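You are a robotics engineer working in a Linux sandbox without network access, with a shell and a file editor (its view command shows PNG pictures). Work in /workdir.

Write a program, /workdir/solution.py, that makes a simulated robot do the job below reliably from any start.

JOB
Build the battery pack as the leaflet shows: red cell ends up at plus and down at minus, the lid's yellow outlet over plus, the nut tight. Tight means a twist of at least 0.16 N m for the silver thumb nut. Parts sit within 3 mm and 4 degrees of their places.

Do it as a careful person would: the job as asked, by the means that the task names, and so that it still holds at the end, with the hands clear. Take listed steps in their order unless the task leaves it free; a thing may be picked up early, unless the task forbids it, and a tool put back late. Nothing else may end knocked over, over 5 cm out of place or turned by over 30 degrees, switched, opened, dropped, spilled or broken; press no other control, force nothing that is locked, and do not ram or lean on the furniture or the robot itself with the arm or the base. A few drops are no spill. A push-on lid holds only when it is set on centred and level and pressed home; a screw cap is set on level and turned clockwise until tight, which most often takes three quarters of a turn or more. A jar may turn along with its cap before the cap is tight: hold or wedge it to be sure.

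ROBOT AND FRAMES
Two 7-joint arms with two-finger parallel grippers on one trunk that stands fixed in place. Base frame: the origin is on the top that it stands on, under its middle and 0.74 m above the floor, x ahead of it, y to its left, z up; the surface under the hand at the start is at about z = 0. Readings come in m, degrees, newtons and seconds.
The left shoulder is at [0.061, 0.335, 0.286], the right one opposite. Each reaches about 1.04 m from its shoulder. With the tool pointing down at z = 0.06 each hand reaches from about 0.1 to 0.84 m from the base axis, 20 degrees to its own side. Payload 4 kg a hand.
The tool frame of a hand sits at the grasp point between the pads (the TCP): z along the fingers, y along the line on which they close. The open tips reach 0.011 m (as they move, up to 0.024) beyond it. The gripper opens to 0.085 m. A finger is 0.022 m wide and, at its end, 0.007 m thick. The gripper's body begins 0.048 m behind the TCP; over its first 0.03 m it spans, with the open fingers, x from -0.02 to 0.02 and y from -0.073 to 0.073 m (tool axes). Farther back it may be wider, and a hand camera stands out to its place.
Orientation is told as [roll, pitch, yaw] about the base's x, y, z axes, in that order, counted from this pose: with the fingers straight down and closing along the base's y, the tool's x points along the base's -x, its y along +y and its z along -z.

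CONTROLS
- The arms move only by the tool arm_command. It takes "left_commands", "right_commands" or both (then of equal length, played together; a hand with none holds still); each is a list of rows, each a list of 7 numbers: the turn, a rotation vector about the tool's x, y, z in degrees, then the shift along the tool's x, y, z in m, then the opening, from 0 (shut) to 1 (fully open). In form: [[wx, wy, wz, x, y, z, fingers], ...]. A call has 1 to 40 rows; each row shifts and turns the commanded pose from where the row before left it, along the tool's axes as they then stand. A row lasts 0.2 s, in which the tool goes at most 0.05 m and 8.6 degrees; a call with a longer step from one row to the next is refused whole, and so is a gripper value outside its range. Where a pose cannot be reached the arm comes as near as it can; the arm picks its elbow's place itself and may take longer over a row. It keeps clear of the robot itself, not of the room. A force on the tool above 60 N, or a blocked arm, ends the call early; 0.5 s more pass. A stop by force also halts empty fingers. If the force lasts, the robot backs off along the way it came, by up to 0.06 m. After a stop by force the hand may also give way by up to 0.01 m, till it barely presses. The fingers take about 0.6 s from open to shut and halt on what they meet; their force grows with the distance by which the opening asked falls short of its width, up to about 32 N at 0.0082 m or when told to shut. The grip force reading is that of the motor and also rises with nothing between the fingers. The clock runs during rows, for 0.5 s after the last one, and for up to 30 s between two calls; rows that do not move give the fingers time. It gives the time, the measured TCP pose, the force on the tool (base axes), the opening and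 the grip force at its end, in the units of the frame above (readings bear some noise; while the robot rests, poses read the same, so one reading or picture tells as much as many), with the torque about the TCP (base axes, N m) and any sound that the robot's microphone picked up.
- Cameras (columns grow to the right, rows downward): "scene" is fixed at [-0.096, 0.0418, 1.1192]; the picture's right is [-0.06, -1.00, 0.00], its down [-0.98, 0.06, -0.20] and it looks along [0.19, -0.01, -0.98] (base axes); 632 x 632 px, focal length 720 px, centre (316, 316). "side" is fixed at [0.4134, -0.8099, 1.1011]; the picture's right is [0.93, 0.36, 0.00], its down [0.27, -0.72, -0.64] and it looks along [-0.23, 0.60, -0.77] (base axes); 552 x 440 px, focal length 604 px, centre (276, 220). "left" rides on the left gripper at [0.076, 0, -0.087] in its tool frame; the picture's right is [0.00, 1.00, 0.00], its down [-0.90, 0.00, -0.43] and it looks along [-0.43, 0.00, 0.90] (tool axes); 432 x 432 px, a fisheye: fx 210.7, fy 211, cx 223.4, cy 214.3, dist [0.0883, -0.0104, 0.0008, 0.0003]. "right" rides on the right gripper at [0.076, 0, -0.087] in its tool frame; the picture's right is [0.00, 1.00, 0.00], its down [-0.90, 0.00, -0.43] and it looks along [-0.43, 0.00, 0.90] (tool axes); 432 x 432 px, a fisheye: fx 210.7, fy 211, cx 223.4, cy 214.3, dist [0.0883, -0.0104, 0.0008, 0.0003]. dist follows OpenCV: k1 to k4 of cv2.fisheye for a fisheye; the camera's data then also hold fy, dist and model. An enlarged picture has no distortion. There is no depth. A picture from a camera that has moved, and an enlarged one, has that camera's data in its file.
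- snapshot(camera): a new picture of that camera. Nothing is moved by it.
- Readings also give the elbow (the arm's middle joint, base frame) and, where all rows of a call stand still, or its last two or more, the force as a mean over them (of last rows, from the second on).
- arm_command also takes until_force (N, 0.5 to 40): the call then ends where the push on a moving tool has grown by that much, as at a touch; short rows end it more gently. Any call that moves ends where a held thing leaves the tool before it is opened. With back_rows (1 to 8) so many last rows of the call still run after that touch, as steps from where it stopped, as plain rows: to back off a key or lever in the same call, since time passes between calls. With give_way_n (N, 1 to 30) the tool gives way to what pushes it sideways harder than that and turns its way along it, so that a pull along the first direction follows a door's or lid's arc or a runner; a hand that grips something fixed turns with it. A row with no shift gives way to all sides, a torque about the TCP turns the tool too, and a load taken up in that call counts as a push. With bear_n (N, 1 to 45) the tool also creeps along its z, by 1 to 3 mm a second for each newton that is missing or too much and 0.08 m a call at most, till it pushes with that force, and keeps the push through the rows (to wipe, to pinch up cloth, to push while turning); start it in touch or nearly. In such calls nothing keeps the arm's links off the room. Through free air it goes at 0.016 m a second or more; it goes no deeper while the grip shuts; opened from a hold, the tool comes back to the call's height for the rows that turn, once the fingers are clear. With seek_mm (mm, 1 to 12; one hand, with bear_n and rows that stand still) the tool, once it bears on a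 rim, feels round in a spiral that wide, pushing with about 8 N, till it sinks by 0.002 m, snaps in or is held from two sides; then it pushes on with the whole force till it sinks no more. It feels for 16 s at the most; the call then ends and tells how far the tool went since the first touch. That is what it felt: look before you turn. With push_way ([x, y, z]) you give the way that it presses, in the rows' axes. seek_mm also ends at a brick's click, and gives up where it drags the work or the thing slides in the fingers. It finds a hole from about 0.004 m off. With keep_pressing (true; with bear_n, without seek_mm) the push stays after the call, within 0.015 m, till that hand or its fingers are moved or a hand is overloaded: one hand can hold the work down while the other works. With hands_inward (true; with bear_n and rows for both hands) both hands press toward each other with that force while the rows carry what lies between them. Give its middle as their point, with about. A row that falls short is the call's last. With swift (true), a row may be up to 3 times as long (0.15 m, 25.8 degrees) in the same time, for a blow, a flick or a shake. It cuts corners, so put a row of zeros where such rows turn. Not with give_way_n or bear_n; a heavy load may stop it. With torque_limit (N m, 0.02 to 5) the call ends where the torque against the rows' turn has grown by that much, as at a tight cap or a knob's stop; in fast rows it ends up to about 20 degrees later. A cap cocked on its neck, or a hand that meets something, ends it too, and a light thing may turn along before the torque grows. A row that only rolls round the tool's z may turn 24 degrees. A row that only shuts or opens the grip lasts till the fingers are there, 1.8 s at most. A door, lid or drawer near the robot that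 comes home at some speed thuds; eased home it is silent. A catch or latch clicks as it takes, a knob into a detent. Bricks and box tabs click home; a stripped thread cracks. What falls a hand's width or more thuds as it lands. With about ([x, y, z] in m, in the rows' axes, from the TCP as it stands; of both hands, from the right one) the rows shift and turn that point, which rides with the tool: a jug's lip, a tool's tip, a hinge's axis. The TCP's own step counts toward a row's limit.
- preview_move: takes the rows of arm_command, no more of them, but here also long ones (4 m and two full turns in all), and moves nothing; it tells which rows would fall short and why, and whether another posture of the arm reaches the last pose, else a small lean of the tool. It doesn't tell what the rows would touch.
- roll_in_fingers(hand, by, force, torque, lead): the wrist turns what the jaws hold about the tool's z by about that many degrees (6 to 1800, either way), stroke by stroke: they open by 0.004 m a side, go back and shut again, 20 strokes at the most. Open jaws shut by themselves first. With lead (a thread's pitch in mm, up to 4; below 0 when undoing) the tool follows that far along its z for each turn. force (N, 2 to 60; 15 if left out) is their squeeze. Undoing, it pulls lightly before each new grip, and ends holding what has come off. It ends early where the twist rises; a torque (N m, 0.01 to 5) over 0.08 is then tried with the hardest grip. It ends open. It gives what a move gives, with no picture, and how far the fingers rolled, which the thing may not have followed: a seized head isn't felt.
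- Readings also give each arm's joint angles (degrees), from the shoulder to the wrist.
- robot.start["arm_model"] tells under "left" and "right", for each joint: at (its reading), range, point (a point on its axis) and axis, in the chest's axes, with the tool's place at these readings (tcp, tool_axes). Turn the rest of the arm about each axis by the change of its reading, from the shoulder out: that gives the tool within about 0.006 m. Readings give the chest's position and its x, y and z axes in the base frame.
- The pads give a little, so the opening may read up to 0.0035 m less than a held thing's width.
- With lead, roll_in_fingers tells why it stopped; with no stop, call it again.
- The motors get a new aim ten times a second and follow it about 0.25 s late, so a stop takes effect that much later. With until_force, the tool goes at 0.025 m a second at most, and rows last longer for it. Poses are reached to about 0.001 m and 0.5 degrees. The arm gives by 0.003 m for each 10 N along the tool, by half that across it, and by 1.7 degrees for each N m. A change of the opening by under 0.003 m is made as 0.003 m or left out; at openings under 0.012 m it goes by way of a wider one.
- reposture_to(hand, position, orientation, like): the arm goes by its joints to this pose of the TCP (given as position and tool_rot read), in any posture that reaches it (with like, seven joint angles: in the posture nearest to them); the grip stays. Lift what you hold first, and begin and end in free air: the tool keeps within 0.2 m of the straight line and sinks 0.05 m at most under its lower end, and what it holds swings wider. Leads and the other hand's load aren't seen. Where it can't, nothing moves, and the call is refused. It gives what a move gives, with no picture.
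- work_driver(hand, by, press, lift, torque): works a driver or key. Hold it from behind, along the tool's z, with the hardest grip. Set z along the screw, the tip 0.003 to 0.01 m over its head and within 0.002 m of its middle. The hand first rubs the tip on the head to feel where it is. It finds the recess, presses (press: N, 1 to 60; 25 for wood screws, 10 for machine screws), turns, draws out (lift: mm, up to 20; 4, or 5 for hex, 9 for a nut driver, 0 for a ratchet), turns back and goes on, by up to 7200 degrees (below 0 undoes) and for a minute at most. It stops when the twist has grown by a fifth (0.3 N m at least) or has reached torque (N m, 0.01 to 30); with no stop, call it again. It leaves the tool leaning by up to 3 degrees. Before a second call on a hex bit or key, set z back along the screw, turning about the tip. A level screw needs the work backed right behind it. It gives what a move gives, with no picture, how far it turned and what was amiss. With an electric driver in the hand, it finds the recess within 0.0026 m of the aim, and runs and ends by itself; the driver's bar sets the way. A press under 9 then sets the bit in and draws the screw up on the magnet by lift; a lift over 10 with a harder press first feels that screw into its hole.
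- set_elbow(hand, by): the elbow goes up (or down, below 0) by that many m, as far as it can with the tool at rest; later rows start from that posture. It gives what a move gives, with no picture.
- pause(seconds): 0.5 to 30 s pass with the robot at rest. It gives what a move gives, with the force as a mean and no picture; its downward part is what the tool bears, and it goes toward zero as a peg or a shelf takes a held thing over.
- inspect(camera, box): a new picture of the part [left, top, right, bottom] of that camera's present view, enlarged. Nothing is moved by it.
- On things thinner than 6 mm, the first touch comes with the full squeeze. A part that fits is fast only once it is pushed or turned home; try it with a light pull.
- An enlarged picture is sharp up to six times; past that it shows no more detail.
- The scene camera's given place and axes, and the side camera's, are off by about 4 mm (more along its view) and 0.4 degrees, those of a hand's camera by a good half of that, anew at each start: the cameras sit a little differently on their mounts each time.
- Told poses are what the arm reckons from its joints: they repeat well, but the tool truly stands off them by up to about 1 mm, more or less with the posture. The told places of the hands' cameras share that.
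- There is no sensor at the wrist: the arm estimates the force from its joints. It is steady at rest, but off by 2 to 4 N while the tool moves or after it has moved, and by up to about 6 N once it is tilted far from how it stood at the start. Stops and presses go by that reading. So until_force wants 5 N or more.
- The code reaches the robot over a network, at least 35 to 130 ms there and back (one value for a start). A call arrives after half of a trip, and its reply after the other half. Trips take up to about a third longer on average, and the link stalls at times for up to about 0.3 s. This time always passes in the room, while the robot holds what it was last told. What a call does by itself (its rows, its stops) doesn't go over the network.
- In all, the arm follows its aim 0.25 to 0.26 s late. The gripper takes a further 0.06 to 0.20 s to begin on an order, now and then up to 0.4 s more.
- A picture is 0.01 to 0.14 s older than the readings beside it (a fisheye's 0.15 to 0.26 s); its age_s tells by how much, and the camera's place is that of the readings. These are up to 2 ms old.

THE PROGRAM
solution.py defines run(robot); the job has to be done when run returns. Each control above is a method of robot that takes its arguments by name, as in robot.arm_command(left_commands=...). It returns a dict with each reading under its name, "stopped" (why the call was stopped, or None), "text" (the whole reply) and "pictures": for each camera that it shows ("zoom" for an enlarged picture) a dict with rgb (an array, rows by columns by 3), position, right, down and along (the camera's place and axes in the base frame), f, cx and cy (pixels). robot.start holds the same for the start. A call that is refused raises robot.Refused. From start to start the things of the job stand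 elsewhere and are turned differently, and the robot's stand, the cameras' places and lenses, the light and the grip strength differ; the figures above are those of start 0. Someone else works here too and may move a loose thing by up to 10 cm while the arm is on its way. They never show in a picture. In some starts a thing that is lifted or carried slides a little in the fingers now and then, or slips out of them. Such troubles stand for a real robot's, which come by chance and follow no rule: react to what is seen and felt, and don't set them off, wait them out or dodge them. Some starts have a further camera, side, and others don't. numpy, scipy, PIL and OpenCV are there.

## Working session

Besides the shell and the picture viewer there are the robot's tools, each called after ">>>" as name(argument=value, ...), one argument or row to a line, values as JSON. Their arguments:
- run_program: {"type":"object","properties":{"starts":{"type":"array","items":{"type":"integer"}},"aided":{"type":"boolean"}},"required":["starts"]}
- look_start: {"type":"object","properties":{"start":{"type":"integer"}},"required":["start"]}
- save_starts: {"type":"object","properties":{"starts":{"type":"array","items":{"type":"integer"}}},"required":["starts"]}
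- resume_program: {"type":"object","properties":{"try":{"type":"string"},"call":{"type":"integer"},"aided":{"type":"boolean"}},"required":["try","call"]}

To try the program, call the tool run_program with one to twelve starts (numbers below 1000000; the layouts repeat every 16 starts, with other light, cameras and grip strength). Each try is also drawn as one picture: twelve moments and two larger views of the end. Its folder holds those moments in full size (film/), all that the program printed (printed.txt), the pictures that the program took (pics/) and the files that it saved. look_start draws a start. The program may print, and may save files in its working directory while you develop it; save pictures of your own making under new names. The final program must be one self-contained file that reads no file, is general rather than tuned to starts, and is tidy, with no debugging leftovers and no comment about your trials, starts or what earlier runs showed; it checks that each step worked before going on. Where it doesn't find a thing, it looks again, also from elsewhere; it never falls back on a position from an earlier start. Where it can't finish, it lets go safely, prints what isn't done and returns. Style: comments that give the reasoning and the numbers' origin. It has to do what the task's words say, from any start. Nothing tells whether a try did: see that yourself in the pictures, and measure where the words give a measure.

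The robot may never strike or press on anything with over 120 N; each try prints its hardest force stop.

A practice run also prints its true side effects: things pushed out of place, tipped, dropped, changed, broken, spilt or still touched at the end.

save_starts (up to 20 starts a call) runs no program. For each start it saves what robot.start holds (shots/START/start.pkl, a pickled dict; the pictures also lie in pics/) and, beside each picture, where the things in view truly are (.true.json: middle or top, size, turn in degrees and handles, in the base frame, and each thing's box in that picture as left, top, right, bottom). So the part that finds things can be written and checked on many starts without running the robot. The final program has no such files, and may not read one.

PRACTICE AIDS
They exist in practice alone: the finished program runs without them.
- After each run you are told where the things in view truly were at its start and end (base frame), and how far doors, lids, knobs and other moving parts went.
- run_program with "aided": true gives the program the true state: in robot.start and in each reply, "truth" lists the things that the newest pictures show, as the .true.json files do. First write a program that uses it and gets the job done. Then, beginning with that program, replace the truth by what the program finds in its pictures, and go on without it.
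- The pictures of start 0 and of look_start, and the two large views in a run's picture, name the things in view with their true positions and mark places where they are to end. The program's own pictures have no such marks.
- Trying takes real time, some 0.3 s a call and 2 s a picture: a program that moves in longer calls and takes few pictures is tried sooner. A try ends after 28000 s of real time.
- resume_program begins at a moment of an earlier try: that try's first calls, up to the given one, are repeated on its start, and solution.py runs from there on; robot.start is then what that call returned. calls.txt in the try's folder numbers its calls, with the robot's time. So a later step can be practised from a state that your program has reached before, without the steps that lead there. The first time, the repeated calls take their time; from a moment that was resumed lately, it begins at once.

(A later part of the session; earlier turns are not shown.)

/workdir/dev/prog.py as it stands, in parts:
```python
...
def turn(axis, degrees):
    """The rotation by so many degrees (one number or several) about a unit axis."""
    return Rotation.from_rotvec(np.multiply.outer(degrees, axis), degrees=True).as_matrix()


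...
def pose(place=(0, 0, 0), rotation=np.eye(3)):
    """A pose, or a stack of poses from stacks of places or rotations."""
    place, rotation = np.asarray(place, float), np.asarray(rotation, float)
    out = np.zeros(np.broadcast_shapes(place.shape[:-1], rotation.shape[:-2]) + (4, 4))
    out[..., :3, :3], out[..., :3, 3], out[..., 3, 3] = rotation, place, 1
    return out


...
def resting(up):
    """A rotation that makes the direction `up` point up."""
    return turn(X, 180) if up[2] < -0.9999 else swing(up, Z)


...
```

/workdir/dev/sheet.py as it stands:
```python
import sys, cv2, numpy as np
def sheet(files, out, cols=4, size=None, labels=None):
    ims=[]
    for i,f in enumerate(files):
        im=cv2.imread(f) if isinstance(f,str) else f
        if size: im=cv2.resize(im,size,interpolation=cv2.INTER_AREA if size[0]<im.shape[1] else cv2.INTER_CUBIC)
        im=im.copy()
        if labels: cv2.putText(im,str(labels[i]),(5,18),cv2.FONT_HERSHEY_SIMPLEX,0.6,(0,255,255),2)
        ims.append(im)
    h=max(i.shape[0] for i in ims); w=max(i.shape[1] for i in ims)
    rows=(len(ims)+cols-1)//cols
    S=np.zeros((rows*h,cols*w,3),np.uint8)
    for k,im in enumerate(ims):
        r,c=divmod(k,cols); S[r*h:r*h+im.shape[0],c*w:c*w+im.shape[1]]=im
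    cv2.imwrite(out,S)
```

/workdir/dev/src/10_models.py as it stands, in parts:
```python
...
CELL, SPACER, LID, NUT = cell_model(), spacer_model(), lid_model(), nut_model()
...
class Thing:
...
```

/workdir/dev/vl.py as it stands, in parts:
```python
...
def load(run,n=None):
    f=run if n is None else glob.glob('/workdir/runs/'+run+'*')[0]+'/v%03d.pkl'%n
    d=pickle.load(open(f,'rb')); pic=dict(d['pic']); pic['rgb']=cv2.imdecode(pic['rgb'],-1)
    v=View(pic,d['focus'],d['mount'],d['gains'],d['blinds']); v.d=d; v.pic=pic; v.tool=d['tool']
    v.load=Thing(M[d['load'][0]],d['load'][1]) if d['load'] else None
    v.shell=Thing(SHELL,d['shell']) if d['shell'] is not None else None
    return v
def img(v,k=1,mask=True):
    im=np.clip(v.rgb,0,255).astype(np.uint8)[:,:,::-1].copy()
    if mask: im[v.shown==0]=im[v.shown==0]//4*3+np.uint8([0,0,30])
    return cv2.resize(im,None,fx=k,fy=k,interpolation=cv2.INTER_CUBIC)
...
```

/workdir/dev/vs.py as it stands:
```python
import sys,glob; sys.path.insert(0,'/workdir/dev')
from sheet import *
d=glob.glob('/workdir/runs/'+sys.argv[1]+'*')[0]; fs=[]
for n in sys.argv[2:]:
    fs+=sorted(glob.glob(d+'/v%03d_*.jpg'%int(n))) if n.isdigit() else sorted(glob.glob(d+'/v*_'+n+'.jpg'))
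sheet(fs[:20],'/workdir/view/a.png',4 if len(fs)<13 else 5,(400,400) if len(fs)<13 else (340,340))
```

```bash
cd /workdir && sed -n 44,66p runs/026_start16/log.txt | cut -c1-230; echo; sed -n 44,80p runs/026_start22/log.txt | cut -c1-230;  sed -n 139,170p runs/026_start22/log.txt | cut -c1-230
```

```text
[241.8 c132 r131]   stop: row 11 (left hand): the force 's line, as far alon [0.199, 0.0035, 0.0704] F [0.9, 0.3, 1.5] T [-0.04, 0.27, 0.1] w 0.0211
[246.7 c132 r131]  set_in True off [ 0.1  0.1 -0.2]
[254.2 c138 r134]  seat v30 cell h=0.1 m0.53 | true [0.198, 0.003, 0.043] tilt 0 yaw 64.0
[254.2 c138 r134] STEP filled [1, 2, 3] loose n0.90(41,166,10) s0.86(72,-176,5) l0.83(285,-196,6) c0.78(335,109,10)
[260.3 c141 r138]  note v31 c0.83(335,109,10) complete
[260.3 c141 r138]  refined v31 cell m0.83 [335.  109.5  10.6] up[ 1.   -0.03  0.  ] b-84.0 | true [0.336, 0.11, 0.011] tilt 90 yaw 96.0
[260.3 c143 r140] PLAN left cell left=1 pick yaw -177 lean 29 tw -7 z 33.0 -> [ 338.6 -100.3   35. ] yaw 90 lean 65 tw -13
[280.1 c153 r146]  picked w 0.0211 N 38.3 q [ 17.6  28.9  -1.1 111.5 -26.2  60.2  -4.1]
[294.7 c157 r152]  held v33 cell m0.69 d[ 0.6 -0.2  0. ] turn[-0.4  0.2 -0.8] [358.1 -54.7 143.4] | true [0.359, -0.054, 0.143] tilt 1 yaw 22.0
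[302.9 c161 r156]   no way left [357.6 -31.2 329.1] -> [338.6 -76.9 129.1] [ 24.  46.   0. 133.  66. -65.   1.]
[302.9 c161 r156] SETBACK the left arm found no way to its goal
[334.6 c170 r167]  seat v34 cell h=None m0.01 | true [0.199, 0.038, 0.043] tilt 180 yaw 74.0
[341.5 c173 r174]  note v35 c0.84(354,-65,34) s0.86(72,-176,5) l0.83(285,-195,7) complete
[341.5 c173 r174] STEP filled [1, 2, 3] loose n0.90(41,166,10) c0.84(354,-65,34) s0.86(72,-176,5) l0.83(285,-195,7)
[351.8 c176 r179]  note v36 c0.85(357,-55,35) complete
[351.8 c176 r179]  refined v36 cell m0.85 [358.2 -55.4  35. ] up[0. 0. 1.] b-66.1 | true [0.358, -0.055, 0.035] tilt 0 yaw 22.0
[351.8 c178 r180] PLAN left cell left=0 pick yaw 129 lean 0 tw 1 z 62.3 -> [198.7  61.7  43. ] yaw 90 lean 0 tw -28
[366.5 c187 r184]  picked w 0.0211 N 37.8 q [51.7 31.6 -0.8 90.   0.5 58.6 -1.6]
[370.3 c190 r186]  held v38 cell m0.75 d[0.4 0.4 0. ] turn[ 0.  -0.1  0. ] [152.1  80.8 142.7] | true [0.152, 0.081, 0.143] tilt 0 yaw -16.0
[373.1 c193 r190]   stop: row 11 (left hand): the force 's line, as far alon [0.199, 0.0619, 0.07] F [0.0, -0.3, 1.3] T [0.11, 0.1, 0.08] w 0.0209
[378.0 c193 r190]  set_in True off [-0.1 -0.3 -0.3]
[385.5 c199 r193]  seat v39 cell h=-1.4 m0.58 | true [0.199, 0.062, 0.043] tilt 0 yaw -16.0
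[385.5 c199 r193] STEP filled [0, 1, 2, 3] loose n0.90(41,166,10) s0.86(72,-176,5) l0.83(285,-195,7)

[232.8 c125 r122]  picked w 0.0213 N 37.0 q [-20.4  13.   -0.3 120.1   0.   46.8   7.8]
[235.8 c128 r124]   text: heard: thud
[237.6 c128 r124] SETBACK DROPPED cell
[243.6 c132 r126]  seat v26 cell h=None m0.00 | true [0.249, -0.512, 0.043] tilt 180 yaw 74.0
[249.6 c135 r133]  note v27 c0.73(195,-433,10) s0.97(343,-666,5) l0.77(416,-842,6) l0.50(421,-516,56) n0.95(228,-394,10) complete
[249.6 c135 r133] STEP filled [1, 2, 3] loose c0.73(195,-433,10) s0.97(343,-666,5) l0.77(416,-842,6) l0.50(421,-516,56) n0.95(228,-394,10)
[262.6 c138 r137]  note v28 c0.89(189,-424,10) n0.93(222,-385,10) complete
[262.6 c138 r137]  refined v28 cell m0.89 [ 190.  -424.3   10.4] up[0.98 0.19 0.  ] b-72.6 | true [0.191, -0.425, 0.011] tilt 90 yaw -73.0
[262.6 c139 r138]   preview: right hand would fall short: row 1 (row 1: joint 4, 7 at its end (1 is at the shoulder); short by 0.07 m and 116.0 degrees; another posture of the arm reaches the last po
[262.6 c140 r138] PLAN right cell left=2 pick yaw -163 lean 25 tw 3 z 27.8 -> [ 208.2 -769.2   10.5] yaw 120 lean 25 tw 7
[287.4 c150 r144]  picked w 0.0213 N 36.5 q [-12.6  15.1  -0.9 135.4  15.4  52.6  17.1]
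[292.5 c153 r147]  held v30 cell m0.68 d[-0.   0.2 -0.1] turn[ 0.1 -0.3  0.2] [ 254.2 -750.2  120.1] | true [0.255, -0.751, 0.121] tilt 90 yaw -150.0
[292.5 c153 r147] SETBACK there is no place to put the cell
[310.6 c161 r153]  seat v31 cell h=None m0.01 | true [0.249, -0.512, 0.043] tilt 180 yaw 74.0
[316.5 c164 r160]  note v32 c0.83(259,-760,10) s0.97(343,-666,5) l0.77(416,-842,6) l0.50(421,-515,56) n0.93(228,-394,10) complete
[316.5 c164 r160] STEP filled [1, 2, 3] loose c0.83(259,-760,10) s0.97(343,-666,5) l0.77(416,-842,6) l0.50(421,-515,56) n0.93(228,-394,10)
[327.3 c167 r163]  note v33 c0.78(252,-751,10) complete
[327.3 c167 r163]  refined v33 cell m0.78 [ 252.5 -751.3   10.4] up[ 1. -0.  0.] b29.6 | true [0.253, -0.752, 0.011] tilt 90 yaw -150.0
[327.3 c169 r164] PLAN right cell left=1 pick yaw 120 lean 35 tw 0 z 27.4 -> [ 188.2 -729.2   35. ] yaw -0 lean 55 tw -15
[348.2 c179 r170]  picked w 0.0207 N 36.2 q [-62.5  21.5   8.3 135.   37.1 -13.7 -29.7]
[360.2 c184 r176]  held v35 cell m0.79 d[0.4 0.1 0.2] turn[-0.   0.   0.1] [ 168.7 -683.3  142.2] | true [0.169, -0.684, 0.142] tilt 0 yaw 77.0
[360.2 c184 r177] ADAPTED right cell left=1 pick yaw 120 lean 35 tw 0 z 27.4 -> [ 208.2 -809.2   35. ] yaw -0 lean 55 tw -27
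[365.4 c187 r182]   stop: row 12 (right hand): the force 's line, as far alo [0.1912, -0.8096, 0.0417] F [-0.9, 0.7, 1.1] T [0.15, -0.1, 0.07] w 0.0207
[370.9 c187 r182]  set_in True off [-0.  -0.3 -0.6]
[372.3 c188 r182] STEP filled [1, 2, 3] loose s0.97(343,-666,5) l0.77(416,-842,6) l0.50(421,-515,56) n0.93(228,-394,10) c1.00(208,-809,34)
[387.7 c194 r187]  note v36  
[391.1 c197 r190]  note v37 c0.47(207,-809,34) s0.53(336,-657,5) complete
[395.9 c200 r192]  note v38 c0.60(207,-809,35) complete
[395.9 c200 r192]  refined v38 cell m0.60 [ 207.9 -809.6   35. ] up[0. 0. 1.] b43.0 | true [0.208, -0.811, 0.035] tilt 0 yaw 77.0
[395.9 c202 r192] PLAN right cell left=0 pick yaw 148 lean 0 tw 40 z 62.3 -> [ 248.2 -487.2   43. ] yaw 90 lean 0 tw -51
[413.8 c211 r198]  picked w 0.0213 N 37.2 q [-71.8  33.1   1.6  87.2  -0.8  59.7  41.4]
[413.8 c212 r198]   stop: stopped (right hand): the held thing left the tool [0.2268, -0.7886, 0.1727] F [-1.4, -0.8, 0.6] T [0.2, -0.31, 0.08] w 0.0
[413.8 c212 r198]   posture right [-70.  31.   1.  90.  -0.  59.  34.] want [-29.   7.  -0. 128.   0.  45. -61.]
[413.8 c212 r198]   text: heard: thud
[415.5 c212 r198] SETBACK the cell slipped out of the fingers
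[426.0 c219 r202]  seat v40 cell h=None m0.00 | true [0.249, -0.512, 0.043] tilt 180 yaw 74.0
[432.0 c222 r208]  note v41 c0.73(227,-804,34) s0.97(343,-666,5) l0.77(416,-842,6) l0.50(421,-516,56) n0.93(228,-394,10) complete
[729.0 c397 r342] SETBACK DROPPED nut
[736.8 c401 r345]  seat v67 nut h=None m0.04 | true [0.344, -0.765, 0.01] tilt 45 yaw 173.0
[743.1 c404 r348]  note v68 n0.90(348,-772,12) complete
[743.1 c404 r348] STEP filled [0, 1, 2, 3, 4, 5] loose l0.50(421,-515,56) n0.90(348,-772,12)
[751.0 c407 r351]  note v69  
[754.1 c410 r353]  note v70 n0.84(341,-763,12) complete
[761.2 c413 r355]  note v71 n0.85(341,-763,12) complete
[761.2 c413 r355]  refined v71 nut m0.85 [ 341.5 -763.1   12.2] up[ 0.66 -0.35  0.67] b-0.2 | true [0.344, -0.765, 0.01] tilt 45 yaw 173.0
[761.2 c415 r356] PLAN right nut left=1 pick yaw 141 lean 0 tw 18 z 29.6 -> [ 268.2 -729.2   10.5] yaw 150 lean 48 tw 18
[776.3 c422 r360] SETBACK the nut is no longer where it was
[785.5 c428 r363]  seat v73 nut h=None m0.05 | true [0.344, -0.765, 0.01] tilt 45 yaw 173.0
[791.8 c431 r367]  note v74 n0.90(348,-772,12) complete
[791.8 c431 r367] STEP filled [0, 1, 2, 3, 4, 5] loose l0.50(421,-515,56) n0.90(348,-772,12)
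[799.1 c434 r370]  note v75  
[802.3 c437 r372]  note v76 n0.79(341,-762,12) complete
[809.3 c440 r374]  note v77 n0.86(341,-763,12) complete
[809.3 c440 r374]  refined v77 nut m0.86 [ 341.7 -763.    12.2] up[ 0.65 -0.35  0.67] b0.2 | true [0.344, -0.765, 0.01] tilt 45 yaw 173.0
[809.3 c442 r375] PLAN right nut left=1 pick yaw 141 lean 0 tw 18 z 29.5 -> [ 268.2 -749.2   10.5] yaw -120 lean 48 tw 15
[824.4 c449 r379] SETBACK the nut is no longer where it was
[833.8 c455 r382]  seat v79 nut h=None m0.05 | true [0.344, -0.765, 0.01] tilt 45 yaw 173.0
[840.0 c458 r385]  note v80 n0.90(348,-772,12) complete
[840.0 c458 r385] STEP filled [0, 1, 2, 3, 4, 5] loose l0.50(421,-515,56) n0.90(348,-772,12)
[847.7 c461 r388]  note v81  
[850.9 c464 r390]  note v82 n0.82(341,-762,12) complete
[857.8 c467 r392]  note v83 n0.88(341,-763,12) complete
[857.8 c467 r392]  refined v83 nut m0.88 [ 341.6 -763.    12.2] up[ 0.65 -0.35  0.67] b-0.5 | true [0.344, -0.765, 0.01] tilt 45 yaw 173.0
[857.8 c469 r393] PLAN right nut left=1 pick yaw 153 lean 27 tw 13 z 32.1 -> [ 268.2 -789.2   10.5] yaw 120 lean 22 tw 3
[878.3 c479 r402]  picked w 0.0244 N 37.1 q [-60.2  24.3  -1.5 117.3 -13.7  11.4  44.8]
[886.6 c483 r408]  held v85 nut m0.69 d[ 0.5 -0.1  0.1] turn[ 0.1  0.1 -0. ] [ 314.5 -808.9  118.7] | true [0.315, -0.809, 0.116] tilt 1 yaw 130.0
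[886.6 c483 r413] ADAPTED right nut left=1 pick yaw 153 lean 27 tw 13 z 32.1 -> [ 268.2 -749.2   10.5] yaw 120 lean 22 tw 2
[893.1 c486 r419]   stop: row 12 (right hand): the force 's line, as far alo [0.2731, -0.7586, 0.028] F [-0.2, 0.6, 1.5] T [-0.09, 0.07, 0.18] w 0.0244
[898.5 c486 r419]  set_in True off [-0.7  0.4 -0.2]
```

```bash
cd /workdir && sed -n 56,135p runs/026_start35/log.txt | grep -v "seat v" | cut -c1-210
```

```text
[256.3 c143 r147]  picked w 0.0207 N 29.0 q [-25.7   5.    0.5 132.8   0.6  54.2   1.7]
[260.6 c146 r150]  held v35 cell m0.75 d[-0.1  0.1  0. ] turn[-0.2  0.   0.1] [ 152.  -641.4  142.8] | true [0.152, -0.642, 0.143] tilt 180 yaw 15.0
[263.4 c149 r153]   stop: row 11 (right hand): the force 's line, as far alo [0.199, -0.6243, 0.0699] F [-1.5, 0.8, 0.3] T [-0.1, -0.04, -0.11] w 0.0207
[268.3 c149 r153]  set_in True off [ 0.5 -0.1  0.1]
[277.0 c155 r156] STEP filled [0, 2, 3] loose s0.81(65,-643,5) c0.79(268,-179,10) l0.53(181,-171,14) l0.53(295,-602,7) n0.92(48,-497,10) n0.78(358,-655,12) n0.76(191,-515,12)
[284.0 c158 r160]  note v37 c0.80(272,-180,10) complete
[284.0 c158 r160]  refined v37 cell m0.80 [ 272.5 -180.2   10.5] up[1.   0.02 0.  ] b146.6 | true [0.273, -0.18, 0.011] tilt 90 yaw -34.0
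[284.0 c160 r161] PLAN right cell left=2 pick yaw -123 lean 6 tw 14 z 26.3 -> [ 198.4 -780.1   10.5] yaw 120 lean 6 tw 10
[302.0 c170 r166]  picked w 0.0207 N 28.1 q [ 36.2  14.   -1.3 129.    3.3  42.6  16.4]
[303.6 c172 r169]   stop: stopped (right hand): the held thing left the tool [0.2961, -0.7706, 0.1429] F [-2.4, -0.2, 0.7] T [-0.14, -0.38, -0.05] w 0.0
[308.4 c172 r169] SETBACK the cell slipped out of the fingers
[326.8 c183 r178]  note v40 c0.79(193,-941,10) s0.81(65,-643,5) l0.53(295,-602,6) n0.72(198,-521,12) complete
[326.8 c183 r178] STEP filled [0, 2, 3] loose l0.40(181,-171,14) n0.92(48,-497,10) n0.58(358,-655,12) c0.79(193,-941,10) s0.81(65,-643,5) l0.53(295,-602,6) n0.72(198,-521,12)
[338.0 c186 r182]  note v41 c0.82(198,-943,10) complete
[338.0 c186 r182]  refined v41 cell m0.82 [ 198.8 -943.2   10.5] up[ 1.   -0.01  0.  ] b-121.4 | true [0.2, -0.943, 0.011] tilt 90 yaw -121.0
[338.0 c188 r182] PLAN right cell left=0 pick yaw 149 lean 65 tw -17 z 21.8 -> [ 198.4 -562.6   43. ] yaw 90 lean 25 tw -13
[362.5 c198 r189]  picked w 0.0207 N 28.8 q [-105.7   52.1   -0.4  102.1   87.5  -60.1  -28.9]
[364.5 c200 r190]   REFUSED reposture_to it found no way there; nothing moved {'hand': 'right', 'position': [0.1522156976000059, -0.5930203724007141, 0.24144322739664958], 'orientation': [-6.3611093629270335e-1
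[364.5 c200 r190]   no way right [ 174.8 -928.8  199.7] -> [ 152.2 -593.   171.4] [-76.  25.  -0. 108.  -6.  71. -11.]
[364.5 c201 r191]   REFUSED reposture_to it found no way there; nothing moved {'hand': 'right', 'position': [0.1522156976000059, -0.5547520291642052, 0.24144322739664958], 'orientation': [-6.3611093629270335e-1
[364.5 c201 r191]   no way right [ 174.8 -928.8  199.7] -> [ 152.2 -554.8  171.4] [-75.  21.  -0. 115.  -7.  68. -11.]
[364.5 c202 r191]   REFUSED reposture_to it found no way there; nothing moved {'hand': 'right', 'position': [0.16779499963636307, -0.4999758381815567, 0.24144322739664958], 'orientation': [-6.3611093629270335e-
[364.5 c202 r191]   no way right [ 174.8 -928.8  199.7] -> [ 167.8 -500.   171.4] [-69.  16.  -0. 123.  -9.  65. -15.]
[364.5 c203 r191]   REFUSED reposture_to it found no way there; nothing moved {'hand': 'right', 'position': [0.17927550260731576, -0.5276922241568953, 0.24144322739664958], 'orientation': [-6.3611093629270335e-
[364.5 c203 r191]   no way right [ 174.8 -928.8  199.7] -> [ 179.3 -527.7  171.4] [-69.  19.  -0. 118.  -9.  67. -15.]
[364.5 c203 r194] ADAPTED right cell left=1 pick yaw 149 lean 65 tw -17 z 21.8 -> [ 198.4 -780.1   35. ] yaw 120 lean 25 tw 8
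[364.5 c204 r195]   REFUSED reposture_to it found no way there; nothing moved {'hand': 'right', 'position': [0.20407166143353597, -0.7898727669085747, 0.24144322739664958], 'orientation': [0.0, -25.000000000543
[364.5 c204 r195]   no way right [ 174.8 -928.8  199.7] -> [ 204.1 -789.9  171.4] [-69.  49.  -0.  62.   4.  94.   9.]
[364.5 c204 r195] SETBACK the right arm found no way to its goal
[399.7 c217 r209]  note v44 c0.78(195,-942,10) s0.82(65,-643,5) l0.52(295,-602,6) n0.72(198,-521,12) n0.70(355,-655,12) complete
[399.7 c217 r209] STEP filled [0, 2, 3] loose l0.40(181,-171,14) n0.92(48,-497,10) c0.78(195,-942,10) s0.82(65,-643,5) l0.52(295,-602,6) n0.72(198,-521,12) n0.70(355,-655,12)
[411.1 c220 r212]  note v45 c0.80(200,-944,10) complete
[411.1 c220 r212]  refined v45 cell m0.80 [ 200.3 -944.4   10.4] up[ 1.   -0.01  0.  ] b-121.6 | true [0.201, -0.945, 0.011] tilt 90 yaw -122.0
[411.1 c222 r213] PLAN right cell left=0 pick yaw 148 lean 65 tw -17 z 21.8 -> [ 198.4 -562.6   43. ] yaw 90 lean 25 tw -13
[434.8 c232 r222]  picked w 0.0211 N 28.9 q [-104.7   52.3    0.9  101.7   87.1  -61.3  -28.9]
[436.8 c234 r223]   REFUSED reposture_to it found no way there; nothing moved {'hand': 'right', 'position': [0.15221570818625355, -0.5930251201272305, 0.24151193000718674], 'orientation': [-6.3611093629270335e-
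[436.8 c234 r223]   no way right [ 176.2 -929.6  199.7] -> [ 152.2 -593.   171.5] [-76.  25.  -0. 108.  -6.  71. -11.]
[436.8 c235 r223]   REFUSED reposture_to it found no way there; nothing moved {'hand': 'right', 'position': [0.15221570818625355, -0.5547567768907216, 0.24151193000718674], 'orientation': [-6.3611093629270335e-
[436.8 c235 r223]   no way right [ 176.2 -929.6  199.7] -> [ 152.2 -554.8  171.5] [-75.  21.  -0. 115.  -7.  68. -11.]
[436.8 c236 r223]   REFUSED reposture_to it found no way there; nothing moved {'hand': 'right', 'position': [0.16779501022261073, -0.4999805859080731, 0.24151193000718674], 'orientation': [-6.3611093629270335e-
[436.8 c236 r223]   no way right [ 176.2 -929.6  199.7] -> [ 167.8 -500.   171.5] [-69.  16.  -0. 123.  -9.  65. -15.]
[436.8 c237 r224]   REFUSED reposture_to it found no way there; nothing moved {'hand': 'right', 'position': [0.1792755131935634, -0.5276969718834117, 0.24151193000718674], 'orientation': [-6.3611093629270335e-1
[436.8 c237 r224]   no way right [ 176.2 -929.6  199.7] -> [ 179.3 -527.7  171.5] [-69.  19.  -0. 118.  -9.  67. -15.]
[436.8 c237 r225] ADAPTED right cell left=1 pick yaw 148 lean 65 tw -17 z 21.8 -> [ 198.4 -780.1   35. ] yaw 90 lean 25 tw -11
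[436.8 c238 r225]   REFUSED reposture_to it found no way there; nothing moved {'hand': 'right', 'position': [0.19842350687673616, -0.791390933099114, 0.24151193000718674], 'orientation': [6.3611093629270335e-15
[436.8 c238 r225]   no way right [ 176.2 -929.6  199.7] -> [ 198.4 -791.4  171.5] [-76.  48.  -0.  62.  -6.  94. -13.]
[436.8 c238 r225] SETBACK the right arm found no way to its goal
[469.5 c250 r239]  note v48 c0.78(196,-940,10) s0.82(65,-643,5) n0.73(199,-522,12) complete
[469.5 c250 r239] STEP filled [0, 2, 3] loose l0.40(181,-171,14) n0.92(48,-497,10) l0.39(295,-602,6) n0.53(355,-655,12) c0.78(196,-940,10) s0.82(65,-643,5) n0.73(199,-522,12)
[480.8 c253 r242]  note v49 c0.81(201,-942,10) complete
[480.8 c253 r242]  refined v49 cell m0.81 [ 202.2 -942.5   10.5] up[ 1.   -0.02  0.  ] b-121.6 | true [0.203, -0.943, 0.011] tilt 90 yaw -122.0
[480.8 c255 r243] PLAN right cell left=0 pick yaw 148 lean 65 tw -17 z 21.8 -> [ 198.4 -562.6   43. ] yaw 90 lean 25 tw -12
[505.3 c265 r249]  picked w 0.0207 N 28.8 q [-102.5   52.3    0.8  101.2   85.2  -60.2  -29.4]
[507.3 c267 r251]   REFUSED reposture_to it found no way there; nothing moved {'hand': 'right', 'position': [0.1522162170030495, -0.593253314580721, 0.22351887117453012], 'orientation': [-6.3611093629270335e-15
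[507.3 c267 r251]   no way right [ 193.2 -937.1  200.2] -> [ 152.2 -593.3  153.5] [-76.  26.  -0. 110.  -6.  68. -10.]
[507.3 c268 r251]   REFUSED reposture_to it found no way there; nothing moved {'hand': 'right', 'position': [0.1522162170030495, -0.554984971344212, 0.22351887117453012], 'orientation': [-6.3611093629270335e-15
[507.3 c268 r251]   no way right [ 193.2 -937.1  200.2] -> [ 152.2 -555.   153.5] [-75.  23.  -0. 116.  -7.  65. -11.]
[507.3 c269 r251]   REFUSED reposture_to it found no way there; nothing moved {'hand': 'right', 'position': [0.16779551903940665, -0.5002087803615636, 0.22351887117453012], 'orientation': [-6.3611093629270335e-
[507.3 c269 r251]   no way right [ 193.2 -937.1  200.2] -> [ 167.8 -500.2  153.5] [-69.  18.  -0. 125. -10.  61. -14.]
[507.3 c270 r251]   REFUSED reposture_to it found no way there; nothing moved {'hand': 'right', 'position': [0.17927602201035936, -0.5279251663369021, 0.22351887117453012], 'orientation': [-6.3611093629270335e-
[507.3 c270 r251]   no way right [ 193.2 -937.1  200.2] -> [ 179.3 -527.9  153.5] [-69.  21.  -0. 120. -10.  63. -15.]
[507.3 c270 r253] ADAPTED right cell left=1 pick yaw 148 lean 65 tw -17 z 21.8 -> [ 318.4 -740.1   35. ] yaw 120 lean 25 tw -2
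[507.3 c271 r253]   REFUSED reposture_to it found no way there; nothing moved {'hand': 'right', 'position': [0.32418813281307385, -0.7500745012555619, 0.22351887117453012], 'orientation': [0.0, -25.000000000543
[507.3 c271 r253]   no way right [ 193.2 -937.1  200.2] -> [ 324.2 -750.1  153.5] [-58.  52.  -0.  57.  -1.  95.  -2.]
[507.3 c271 r253] SETBACK the right arm found no way to its goal
[539.4 c283 r267]  note v52 c0.80(197,-941,10) s0.81(65,-643,5) l0.50(296,-601,6) complete
[539.4 c283 r267] STEP filled [0, 2, 3] loose l0.40(181,-171,14) n0.92(48,-497,10) n0.40(355,-655,12) n0.73(199,-522,12) c0.80(197,-941,10) s0.81(65,-643,5) l0.50(296,-601,6)
[549.7 c286 r270]  note v53 c0.81(202,-943,10) complete
[549.7 c286 r271]  refined v53 cell m0.81 [ 202.5 -943.1   10.4] up[ 1.   -0.01  0.  ] b-121.3 | true [0.203, -0.943, 0.01] tilt 90 yaw -121.0
[549.7 c288 r271] PLAN right cell left=0 pick yaw 158 lean 66 tw 7 z 27.2 -> [ 198.4 -562.6   43. ] yaw 90 lean 25 tw -13
[572.1 c298 r279]   stop: row 8 (right hand): the held thing left the tool;  [0.1812, -0.9239, 0.1345] F [1.0, -0.9, -0.1] T [-0.13, 0.0, 0.09] w 0.0
[572.1 c298 r279]   text: heard: thud
[574.0 c298 r279] SETBACK the cell slipped out of the fingers
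[595.5 c309 r289]  note v56 c0.79(183,-984,10) s0.81(65,-643,5) l0.51(295,-601,6) n0.77(191,-515,12) complete
```

```bash
cd /workdir && sed -n 135,222p runs/026_start35/log.txt | grep -E "PLAN|picked|stop|SETBACK|refined|held" | cut -c1-200; sed -n 66,92p runs/026_start42/log.txt | cut -c1-200; sed -n 176,184p runs/026_start42/log.txt | cut -c1-200; python3 dev/vs.py 026_start22 36 37 38 69 70 71; cp view/a.png view/b.png; python3 - <<'E'
import sys; sys.path.insert(0,'dev')
from vl import *
v=load('026_start22',72); t=Thing(NUT,pose([.3415,-.7631,.0122],turn(Z,0)@resting(np.array([.66,-.35,.67]))))
cv2.imwrite('view/c.png',img(v,2))
E
```

```text
[606.1 c312 r293]  refined v57 cell m0.85 [ 189.  -986.2   10.4] up[ 1. -0.  0.] b-109.5 | true [0.19, -0.986, 0.011] tilt 90 yaw 70.0
[606.1 c314 r293] PLAN right cell left=0 pick yaw 160 lean 65 tw 143 z 21.8 -> [ 198.4 -562.6   43. ] yaw 90 lean 25 tw -13
[627.1 c324 r300]  picked w 0.0211 N 29.0 q [-107.4   60.5   -1.9   77.5  -73.5   68.7  134.2]
[628.7 c330 r304]   stop: stopped (right hand): the held thing left the tool [0.2572, -0.9095, 0.1681] F [2.3, -0.8, 0.3] T [-0.23, 0.16, 0.13] w 0.0
[633.0 c330 r304] SETBACK the cell slipped out of the fingers
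[663.6 c344 r318]  refined v61 cell m0.81 [ 206.2 -869.2   10.5] up[1.   0.06 0.  ] b71.5 | true [0.207, -0.87, 0.011] tilt 90 yaw -109.0
[663.6 c346 r318] PLAN right cell left=0 pick yaw 162 lean 65 tw 164 z 21.8 -> [ 198.4 -562.6   43. ] yaw 90 lean 25 tw -12
[685.4 c356 r325]  picked w 0.0207 N 28.9 q [-105.9   52.     0.8  102.9  -81.2   67.4  152.8]
[699.7 c364 r336]   stop: row 5 (right hand): the held thing left the tool;  [0.2784, -0.7913, 0.1079] F [-0.7, 1.7, 0.7] T [-0.01, 0.12, -0.05] w 0.0
[701.9 c364 r336] SETBACK the cell slipped out of the fingers
[731.9 c377 r350]  refined v65 cell m0.76 [ 287.3 -718.6   10.5] up[0.99 0.17 0.  ] b0.1 | true [0.288, -0.718, 0.011] tilt 90 yaw -180.0
[731.9 c379 r351] PLAN right cell left=1 pick yaw 90 lean 45 tw -10 z 26.3 -> [ 258.4 -820.1   35. ] yaw -120 lean 45 tw 32
[754.3 c389 r358]  picked w 0.0207 N 28.1 q [-30.5  27.4   2.8 138.9 -70.6 -37.6  17.9]
[760.4 c397 r365] SETBACK the right arm found no way to its goal
[807.1 c412 r387]  refined v69 cell m0.82 [ 288.  -718.4   10.5] up[ 1.   -0.02  0.  ] b-179.2 | true [0.289, -0.718, 0.011] tilt 90 yaw -180.0
[807.1 c414 r388] PLAN right cell left=1 pick yaw 91 lean 35 tw 6 z 27.4 -> [ 258.4 -780.1   35. ] yaw -0 lean 55 tw -22
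[830.0 c424 r395]  picked w 0.0207 N 28.6 q [ -51.2   24.2  -11.3  130.2   89.8   29.5 -130.2]
[840.3 c428 r401]  held v71 cell m0.76 d[-0.1 -0.   0.2] turn[-0.1  0.1  0.1] [ 228.5 -853.6  142.8] | true [0.229, -0.853, 0.143] tilt 179 yaw 17.0
[844.2 c430 r404] SETBACK the right arm found no way to its goal
[889.5 c446 r427]  refined v74 cell m0.86 [ 226.7 -853.6   35. ] up[ 0. -0. -1.] b-94.1 | true [0.227, -0.854, 0.035] tilt 180 yaw 17.0
[889.5 c448 r427] PLAN right cell left=0 pick yaw 176 lean 6 tw 61 z 62.3 -> [ 198.4 -562.6   43. ] yaw 90 lean 6 tw -23
[907.1 c457 r433]  picked w 0.0211 N 28.4 q [-69.6  40.6  -0.5  73.3   6.3  68.5  62.7]
[913.3 c460 r437]  held v76 cell m0.72 d[ 0.2  0.4 -0. ] turn[-0.2 -0.1  0. ] [ 151.5 -543.6  143. ] | true [0.152, -0.544, 0.143] tilt 180 yaw -69.0
[916.0 c463 r440]   stop: row 11 (right hand): the force 's line, as far alo [0.1986, -0.5633, 0.0702] F [-0.8, 0.4, 2.4] T [-0.07, -0.13, -0.2] w 0.0211
[932.4 c472 r445]  refined v78 spacer m0.94 [  70.  -643.9    5.6] up[0. 0. 1.] b69.5 | true [0.071, -0.644, 0.006] tilt 0 yaw -111.0
[932.4 c474 r445] PLAN right spacer left=0 pick yaw 70 lean 0 tw -23 z 25.2 -> [ 198.4 -580.1   61.5] yaw 90 lean 0 tw -30
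[949.0 c484 r451]  picked w 0.0281 N 28.5 q [-84.8  16.4   4.2 125.3  -1.8  38.3 -20. ]
[949.0 c485 r452]   stop: stopped (right hand): the held thing left the tool [0.0894, -0.638, 0.1337] F [-1.3, 0.3, 0.3] T [-0.12, -0.28, -0.05] w 0.0
[950.2 c485 r452] SETBACK the spacer slipped out of the fingers
[389.4 c195 r183]  refined v39 spacer m0.97 [ 288.  -186.6    5.5] up[0. 0. 1.] b77.5 | true [0.288, -0.187, 0.006] tilt 0 yaw -103.0
[389.4 c197 r183] PLAN right spacer left=0 pick yaw -103 lean 0 tw 44 z 25.1 -> [249.3 -29.8  61.5] yaw -90 lean 0 tw 32
[407.2 c207 r188]  picked w 0.0281 N 21.8 q [ 32.6  11.8   0.9 132.7  -0.4  35.5  46. ]
[415.5 c211 r192] SETBACK DROPPED spacer
[420.4 c215 r193]  seat v41 spacer h=None m0.01 | true [0.263, -0.137, 0.008] tilt 9 yaw -143.0
[427.3 c218 r200]  note v42 s0.92(271,-136,5) l0.62(360,-27,6) 
[427.3 c219 r204]  note v43 l0.60(360,-27,6) n0.92(122,99,10) complete
[427.3 c219 r204] STEP filled [0, 1, 2, 3] loose s0.92(271,-136,5) l0.60(360,-27,6) n0.92(122,99,10)
[440.1 c222 r208]  note v44 s0.96(262,-138,5) complete
[440.1 c222 r208]  refined v44 spacer m0.96 [ 262.5 -138.     5.6] up[0. 0. 1.] b37.3 | true [0.263, -0.137, 0.008] tilt 9 yaw -143.0
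[440.1 c224 r208] PLAN right spacer left=0 pick yaw -143 lean 6 tw -5 z 26.1 -> [249.3 -29.8  61.5] yaw -90 lean 6 tw 27
[458.2 c234 r214]  picked w 0.0291 N 21.5 q [ 41.7  14.5  -1.2 128.9  -0.7  42.5  -5. ]
[461.9 c237 r217]  held v46 spacer m0.52 d[ 0.7  0.1 -1.8] turn[-0.   1.2  0. ] [203.8 -47.8 115. ] | true [0.203, -0.048, 0.116] tilt 7 yaw -90.0
[465.0 c240 r222]   stop: row 7 (right hand): the force 's line, as far alon [0.2496, -0.0491, 0.0777] F [0.4, -0.3, 0.7] T [0.18, 0.08, 0.07] w 0.0283
[468.2 c240 r222]  set_in True off [ 0.3 -0.  -2.7]
[476.1 c246 r225]  seat v47 spacer h=None m0.19 | true [0.249, -0.03, 0.062] tilt 4 yaw -90.0
[476.1 c246 r225] SETBACK the spacer is not in its seat
[480.1 c250 r226]  seat v48 spacer h=None m0.19 | true [0.249, -0.03, 0.062] tilt 4 yaw -90.0
[487.0 c253 r232]  note v49 s0.49(249,-29,83) l0.62(360,-27,6) complete
[487.0 c253 r232] STEP filled [0, 1, 2, 3] loose n0.92(122,99,10) s0.49(249,-29,83) l0.62(360,-27,6)
[496.9 c256 r237]  note v50 l0.57(352,-28,7) 
[502.3 c259 r241]  note v51 l0.67(352,-29,7) n0.95(115,94,10) 
[510.9 c262 r245]  note v52 l0.70(353,-29,7) 
[523.8 c265 r249]  note v53  
[523.8 c265 r249] SETBACK no spacer is where one seemed to be
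[529.2 c269 r251]  seat v54 spacer h=None m0.13 | true [0.249, -0.03, 0.062] tilt 4 yaw -90.0
[536.2 c272 r258]  note v55 l0.62(360,-27,6) 
[1407.5 c553 r729] SETBACK a spacer is nowhere to be seen
[1415.6 c557 r731]  seat v136 spacer h=2.0 m0.17 | true [0.249, -0.03, 0.062] tilt 4 yaw -90.0
[1422.5 c560 r735]  note v137 l0.62(361,-27,6) complete
[1422.5 c560 r735] STEP filled [0, 1, 2, 3, 4] loose n0.42(68,280,12) n0.57(448,420,12) n0.97(116,95,10) l0.62(361,-27,6)
[1431.4 c563 r739]  note v138 l0.56(353,-31,7) complete
[1431.4 c563 r739]  refined v138 lid m0.56 [353.9 -31.4   7.1] up[0. 0. 1.] b-166.3 | true [0.352, -0.03, 0.011] tilt 0 yaw 14.0
[1431.4 c565 r739] PLAN left lid left=0 pick yaw -166 lean 0 tw 65 z 25.2 -> [249.7 -31.3  79. ] yaw 90 lean 0 tw -28
[1449.2 c575 r744]  picked w 0.0281 N 21.6 q [ 50.2  32.   -0.6  97.8   0.3  49.9 -64.7]
[1457.5 c579 r748] SETBACK DROPPED lid
```

View /workdir/view/b.png

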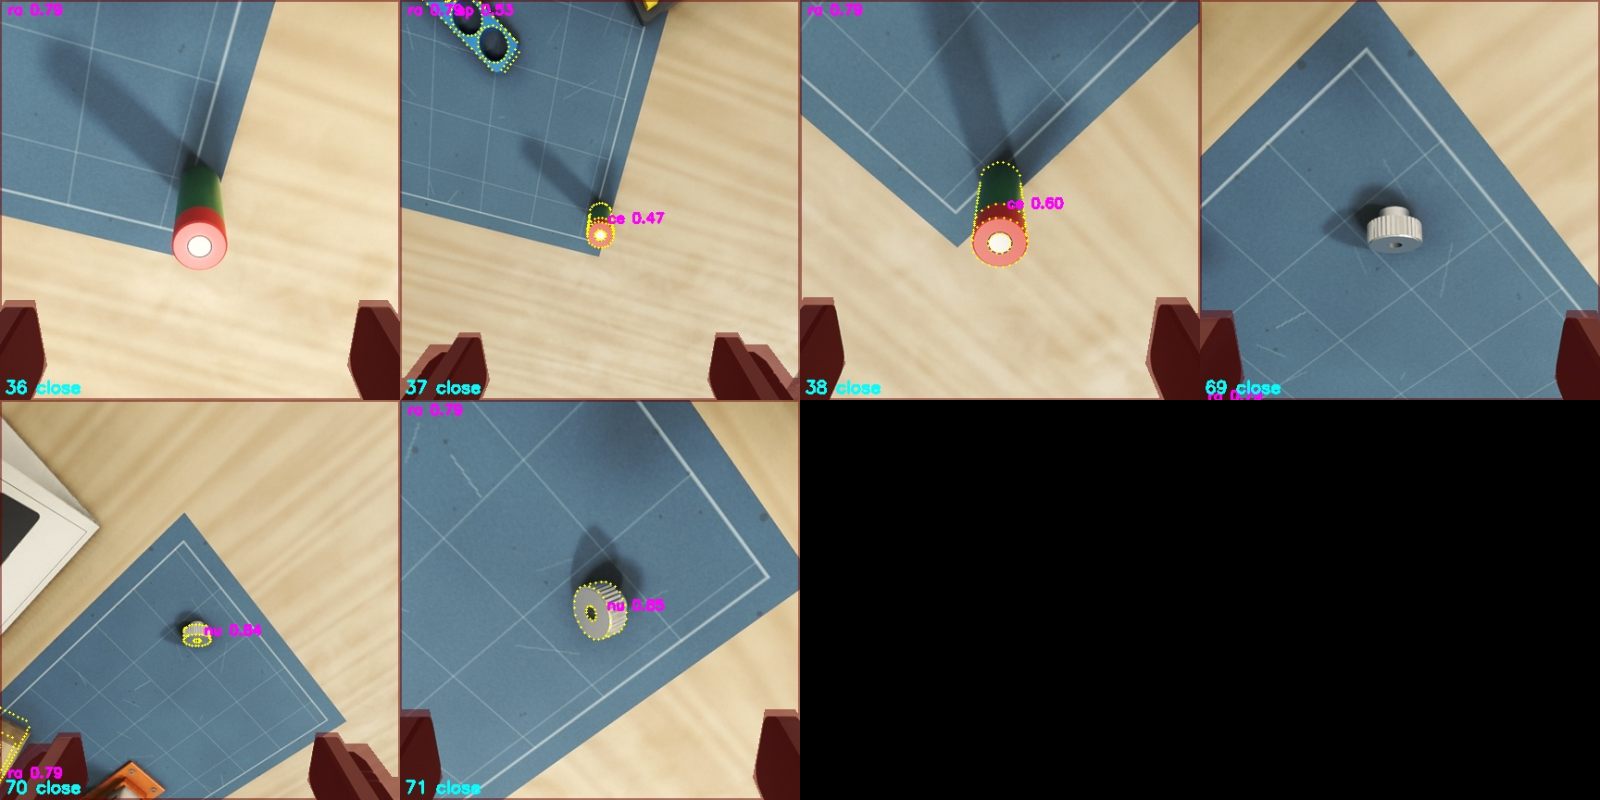

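View /workdir/view/c.png

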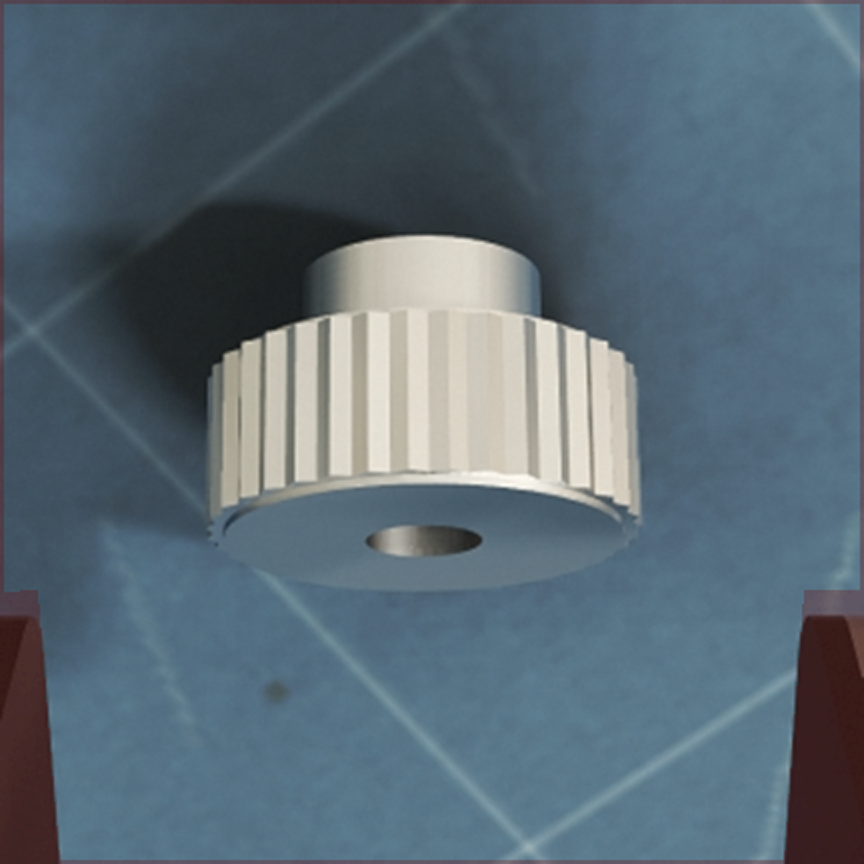

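```bash
cd /workdir && python3 - <<'E'
import sys; sys.path.insert(0,'dev')
from vl import *
v=load('026_start22',36); print(v.rgb[262:270:3,195:200:2].reshape(-1,3), v.rgb[200,215], v.rgb[232,215])
ims=[]
for n in (44,45,46,47):
    v=load('026_start42',n); ims.append(cv2.resize(img(v),(648,648),interpolation=cv2.INTER_CUBIC))
cv2.imwrite('view/a.png',np.vstack([np.hstack(ims[:2]),np.hstack(ims[2:])]))
E
grep -E "seat v.* (spacer|lid|nut)" runs/026_start42/log.txt | tail -8 | cut -c1-150; grep -h "seat v.* spacer h=[-0-9]" runs/02*/log.txt | cut -c1-150
```

```text
[[260.34723 190.      181.5112 ]
 [260.34723 190.      180.54054]
 [259.32626 194.      185.39378]
 [260.34723 191.      181.5112 ]
 [259.32626 191.      181.5112 ]
 [260.34723 197.      188.30574]
 [260.34723 190.      180.54054]
 [260.34723 193.      183.4525 ]
 [260.34723 198.      189.27638]] [35.733932 65.       43.679165] [154.1664    39.        37.855278]
[1415.6 c557 r731]  seat v136 spacer h=2.0 m0.17 | true [0.249, -0.03, 0.062] tilt 4 yaw -90.0
[1465.5 c584 r751]  seat v140 lid h=None m0.01 | true [0.336, -0.019, 0.011] tilt 0 yaw 73.0
[1527.3 c615 r777]  seat v145 lid h=-0.0 m0.56 | true [0.249, -0.03, 0.083] tilt 0 yaw -90.0
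[1572.4 c639 r793]  seat v148 nut h=None m0.06 | true [0.068, 0.048, 0.008] tilt 0 yaw 47.0
[1615.0 c658 r809]  seat v154 nut h=None m0.04 | true [0.068, 0.048, 0.008] tilt 0 yaw 47.0
[1662.4 c678 r827]  seat v160 nut h=None m0.03 | true [0.068, 0.048, 0.008] tilt 0 yaw 47.0
[1728.8 c706 r852]  seat v168 nut h=None m0.00 | true [0.068, 0.048, 0.008] tilt 0 yaw 47.0
[1842.5 c765 r899]  seat v179 nut h=5.9 m0.90 | true [0.249, -0.03, 0.1] tilt 0 yaw 39.0
[301.9 c169 r140]  seat v34 spacer h=0.0 m0.55 | true [0.299, 0.02, 0.062] tilt 0 yaw -90.0
[381.9 c204 r176]  seat v40 spacer h=0.8 m0.59 | true [0.299, -0.08, 0.062] tilt 0 yaw -90.0
[253.5 c153 r129]  seat v30 spacer h=0.6 m0.54 | true [0.199, -0.58, 0.062] tilt 0 yaw -90.0
[257.4 c153 r127]  seat v30 spacer h=-0.3 m0.52 | true [0.299, -0.53, 0.062] tilt 0 yaw -90.0
[328.8 c192 r154]  seat v38 spacer h=0.5 m0.50 | true [0.199, 0.02, 0.062] tilt 0 yaw -90.0
[290.6 c167 r123]  seat v34 spacer h=-0.0 m0.54 | true [0.298, 0.02, 0.062] tilt 0 yaw -90.0
[299.6 c167 r136]  seat v34 spacer h=-0.2 m0.52 | true [0.249, -0.031, 0.062] tilt 0 yaw -90.0
[435.7 c245 r194]  seat v48 spacer h=-0.0 m0.28 | true [0.299, 0.02, 0.062] tilt 0 yaw -90.0
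[322.6 c191 r148]  seat v38 spacer h=0.1 m0.52 | true [0.298, 0.02, 0.062] tilt 0 yaw -90.0
[471.0 c251 r233]  seat v47 spacer h=0.2 m0.51 | true [0.199, 0.02, 0.062] tilt 180 yaw -90.0
[563.4 c301 r265]  seat v53 spacer h=0.2 m0.59 | true [0.249, -0.529, 0.062] tilt 0 yaw -90.0
[364.8 c204 r177]  seat v39 spacer h=0.7 m0.53 | true [0.2, -0.58, 0.062] tilt 0 yaw -90.0
[1009.8 c522 r477]  seat v85 spacer h=-0.2 m0.59 | true [0.199, -0.58, 0.062] tilt 0 yaw -90.0
[1415.6 c557 r731]  seat v136 spacer h=2.0 m0.17 | true [0.249, -0.03, 0.062] tilt 4 yaw -90.0
```

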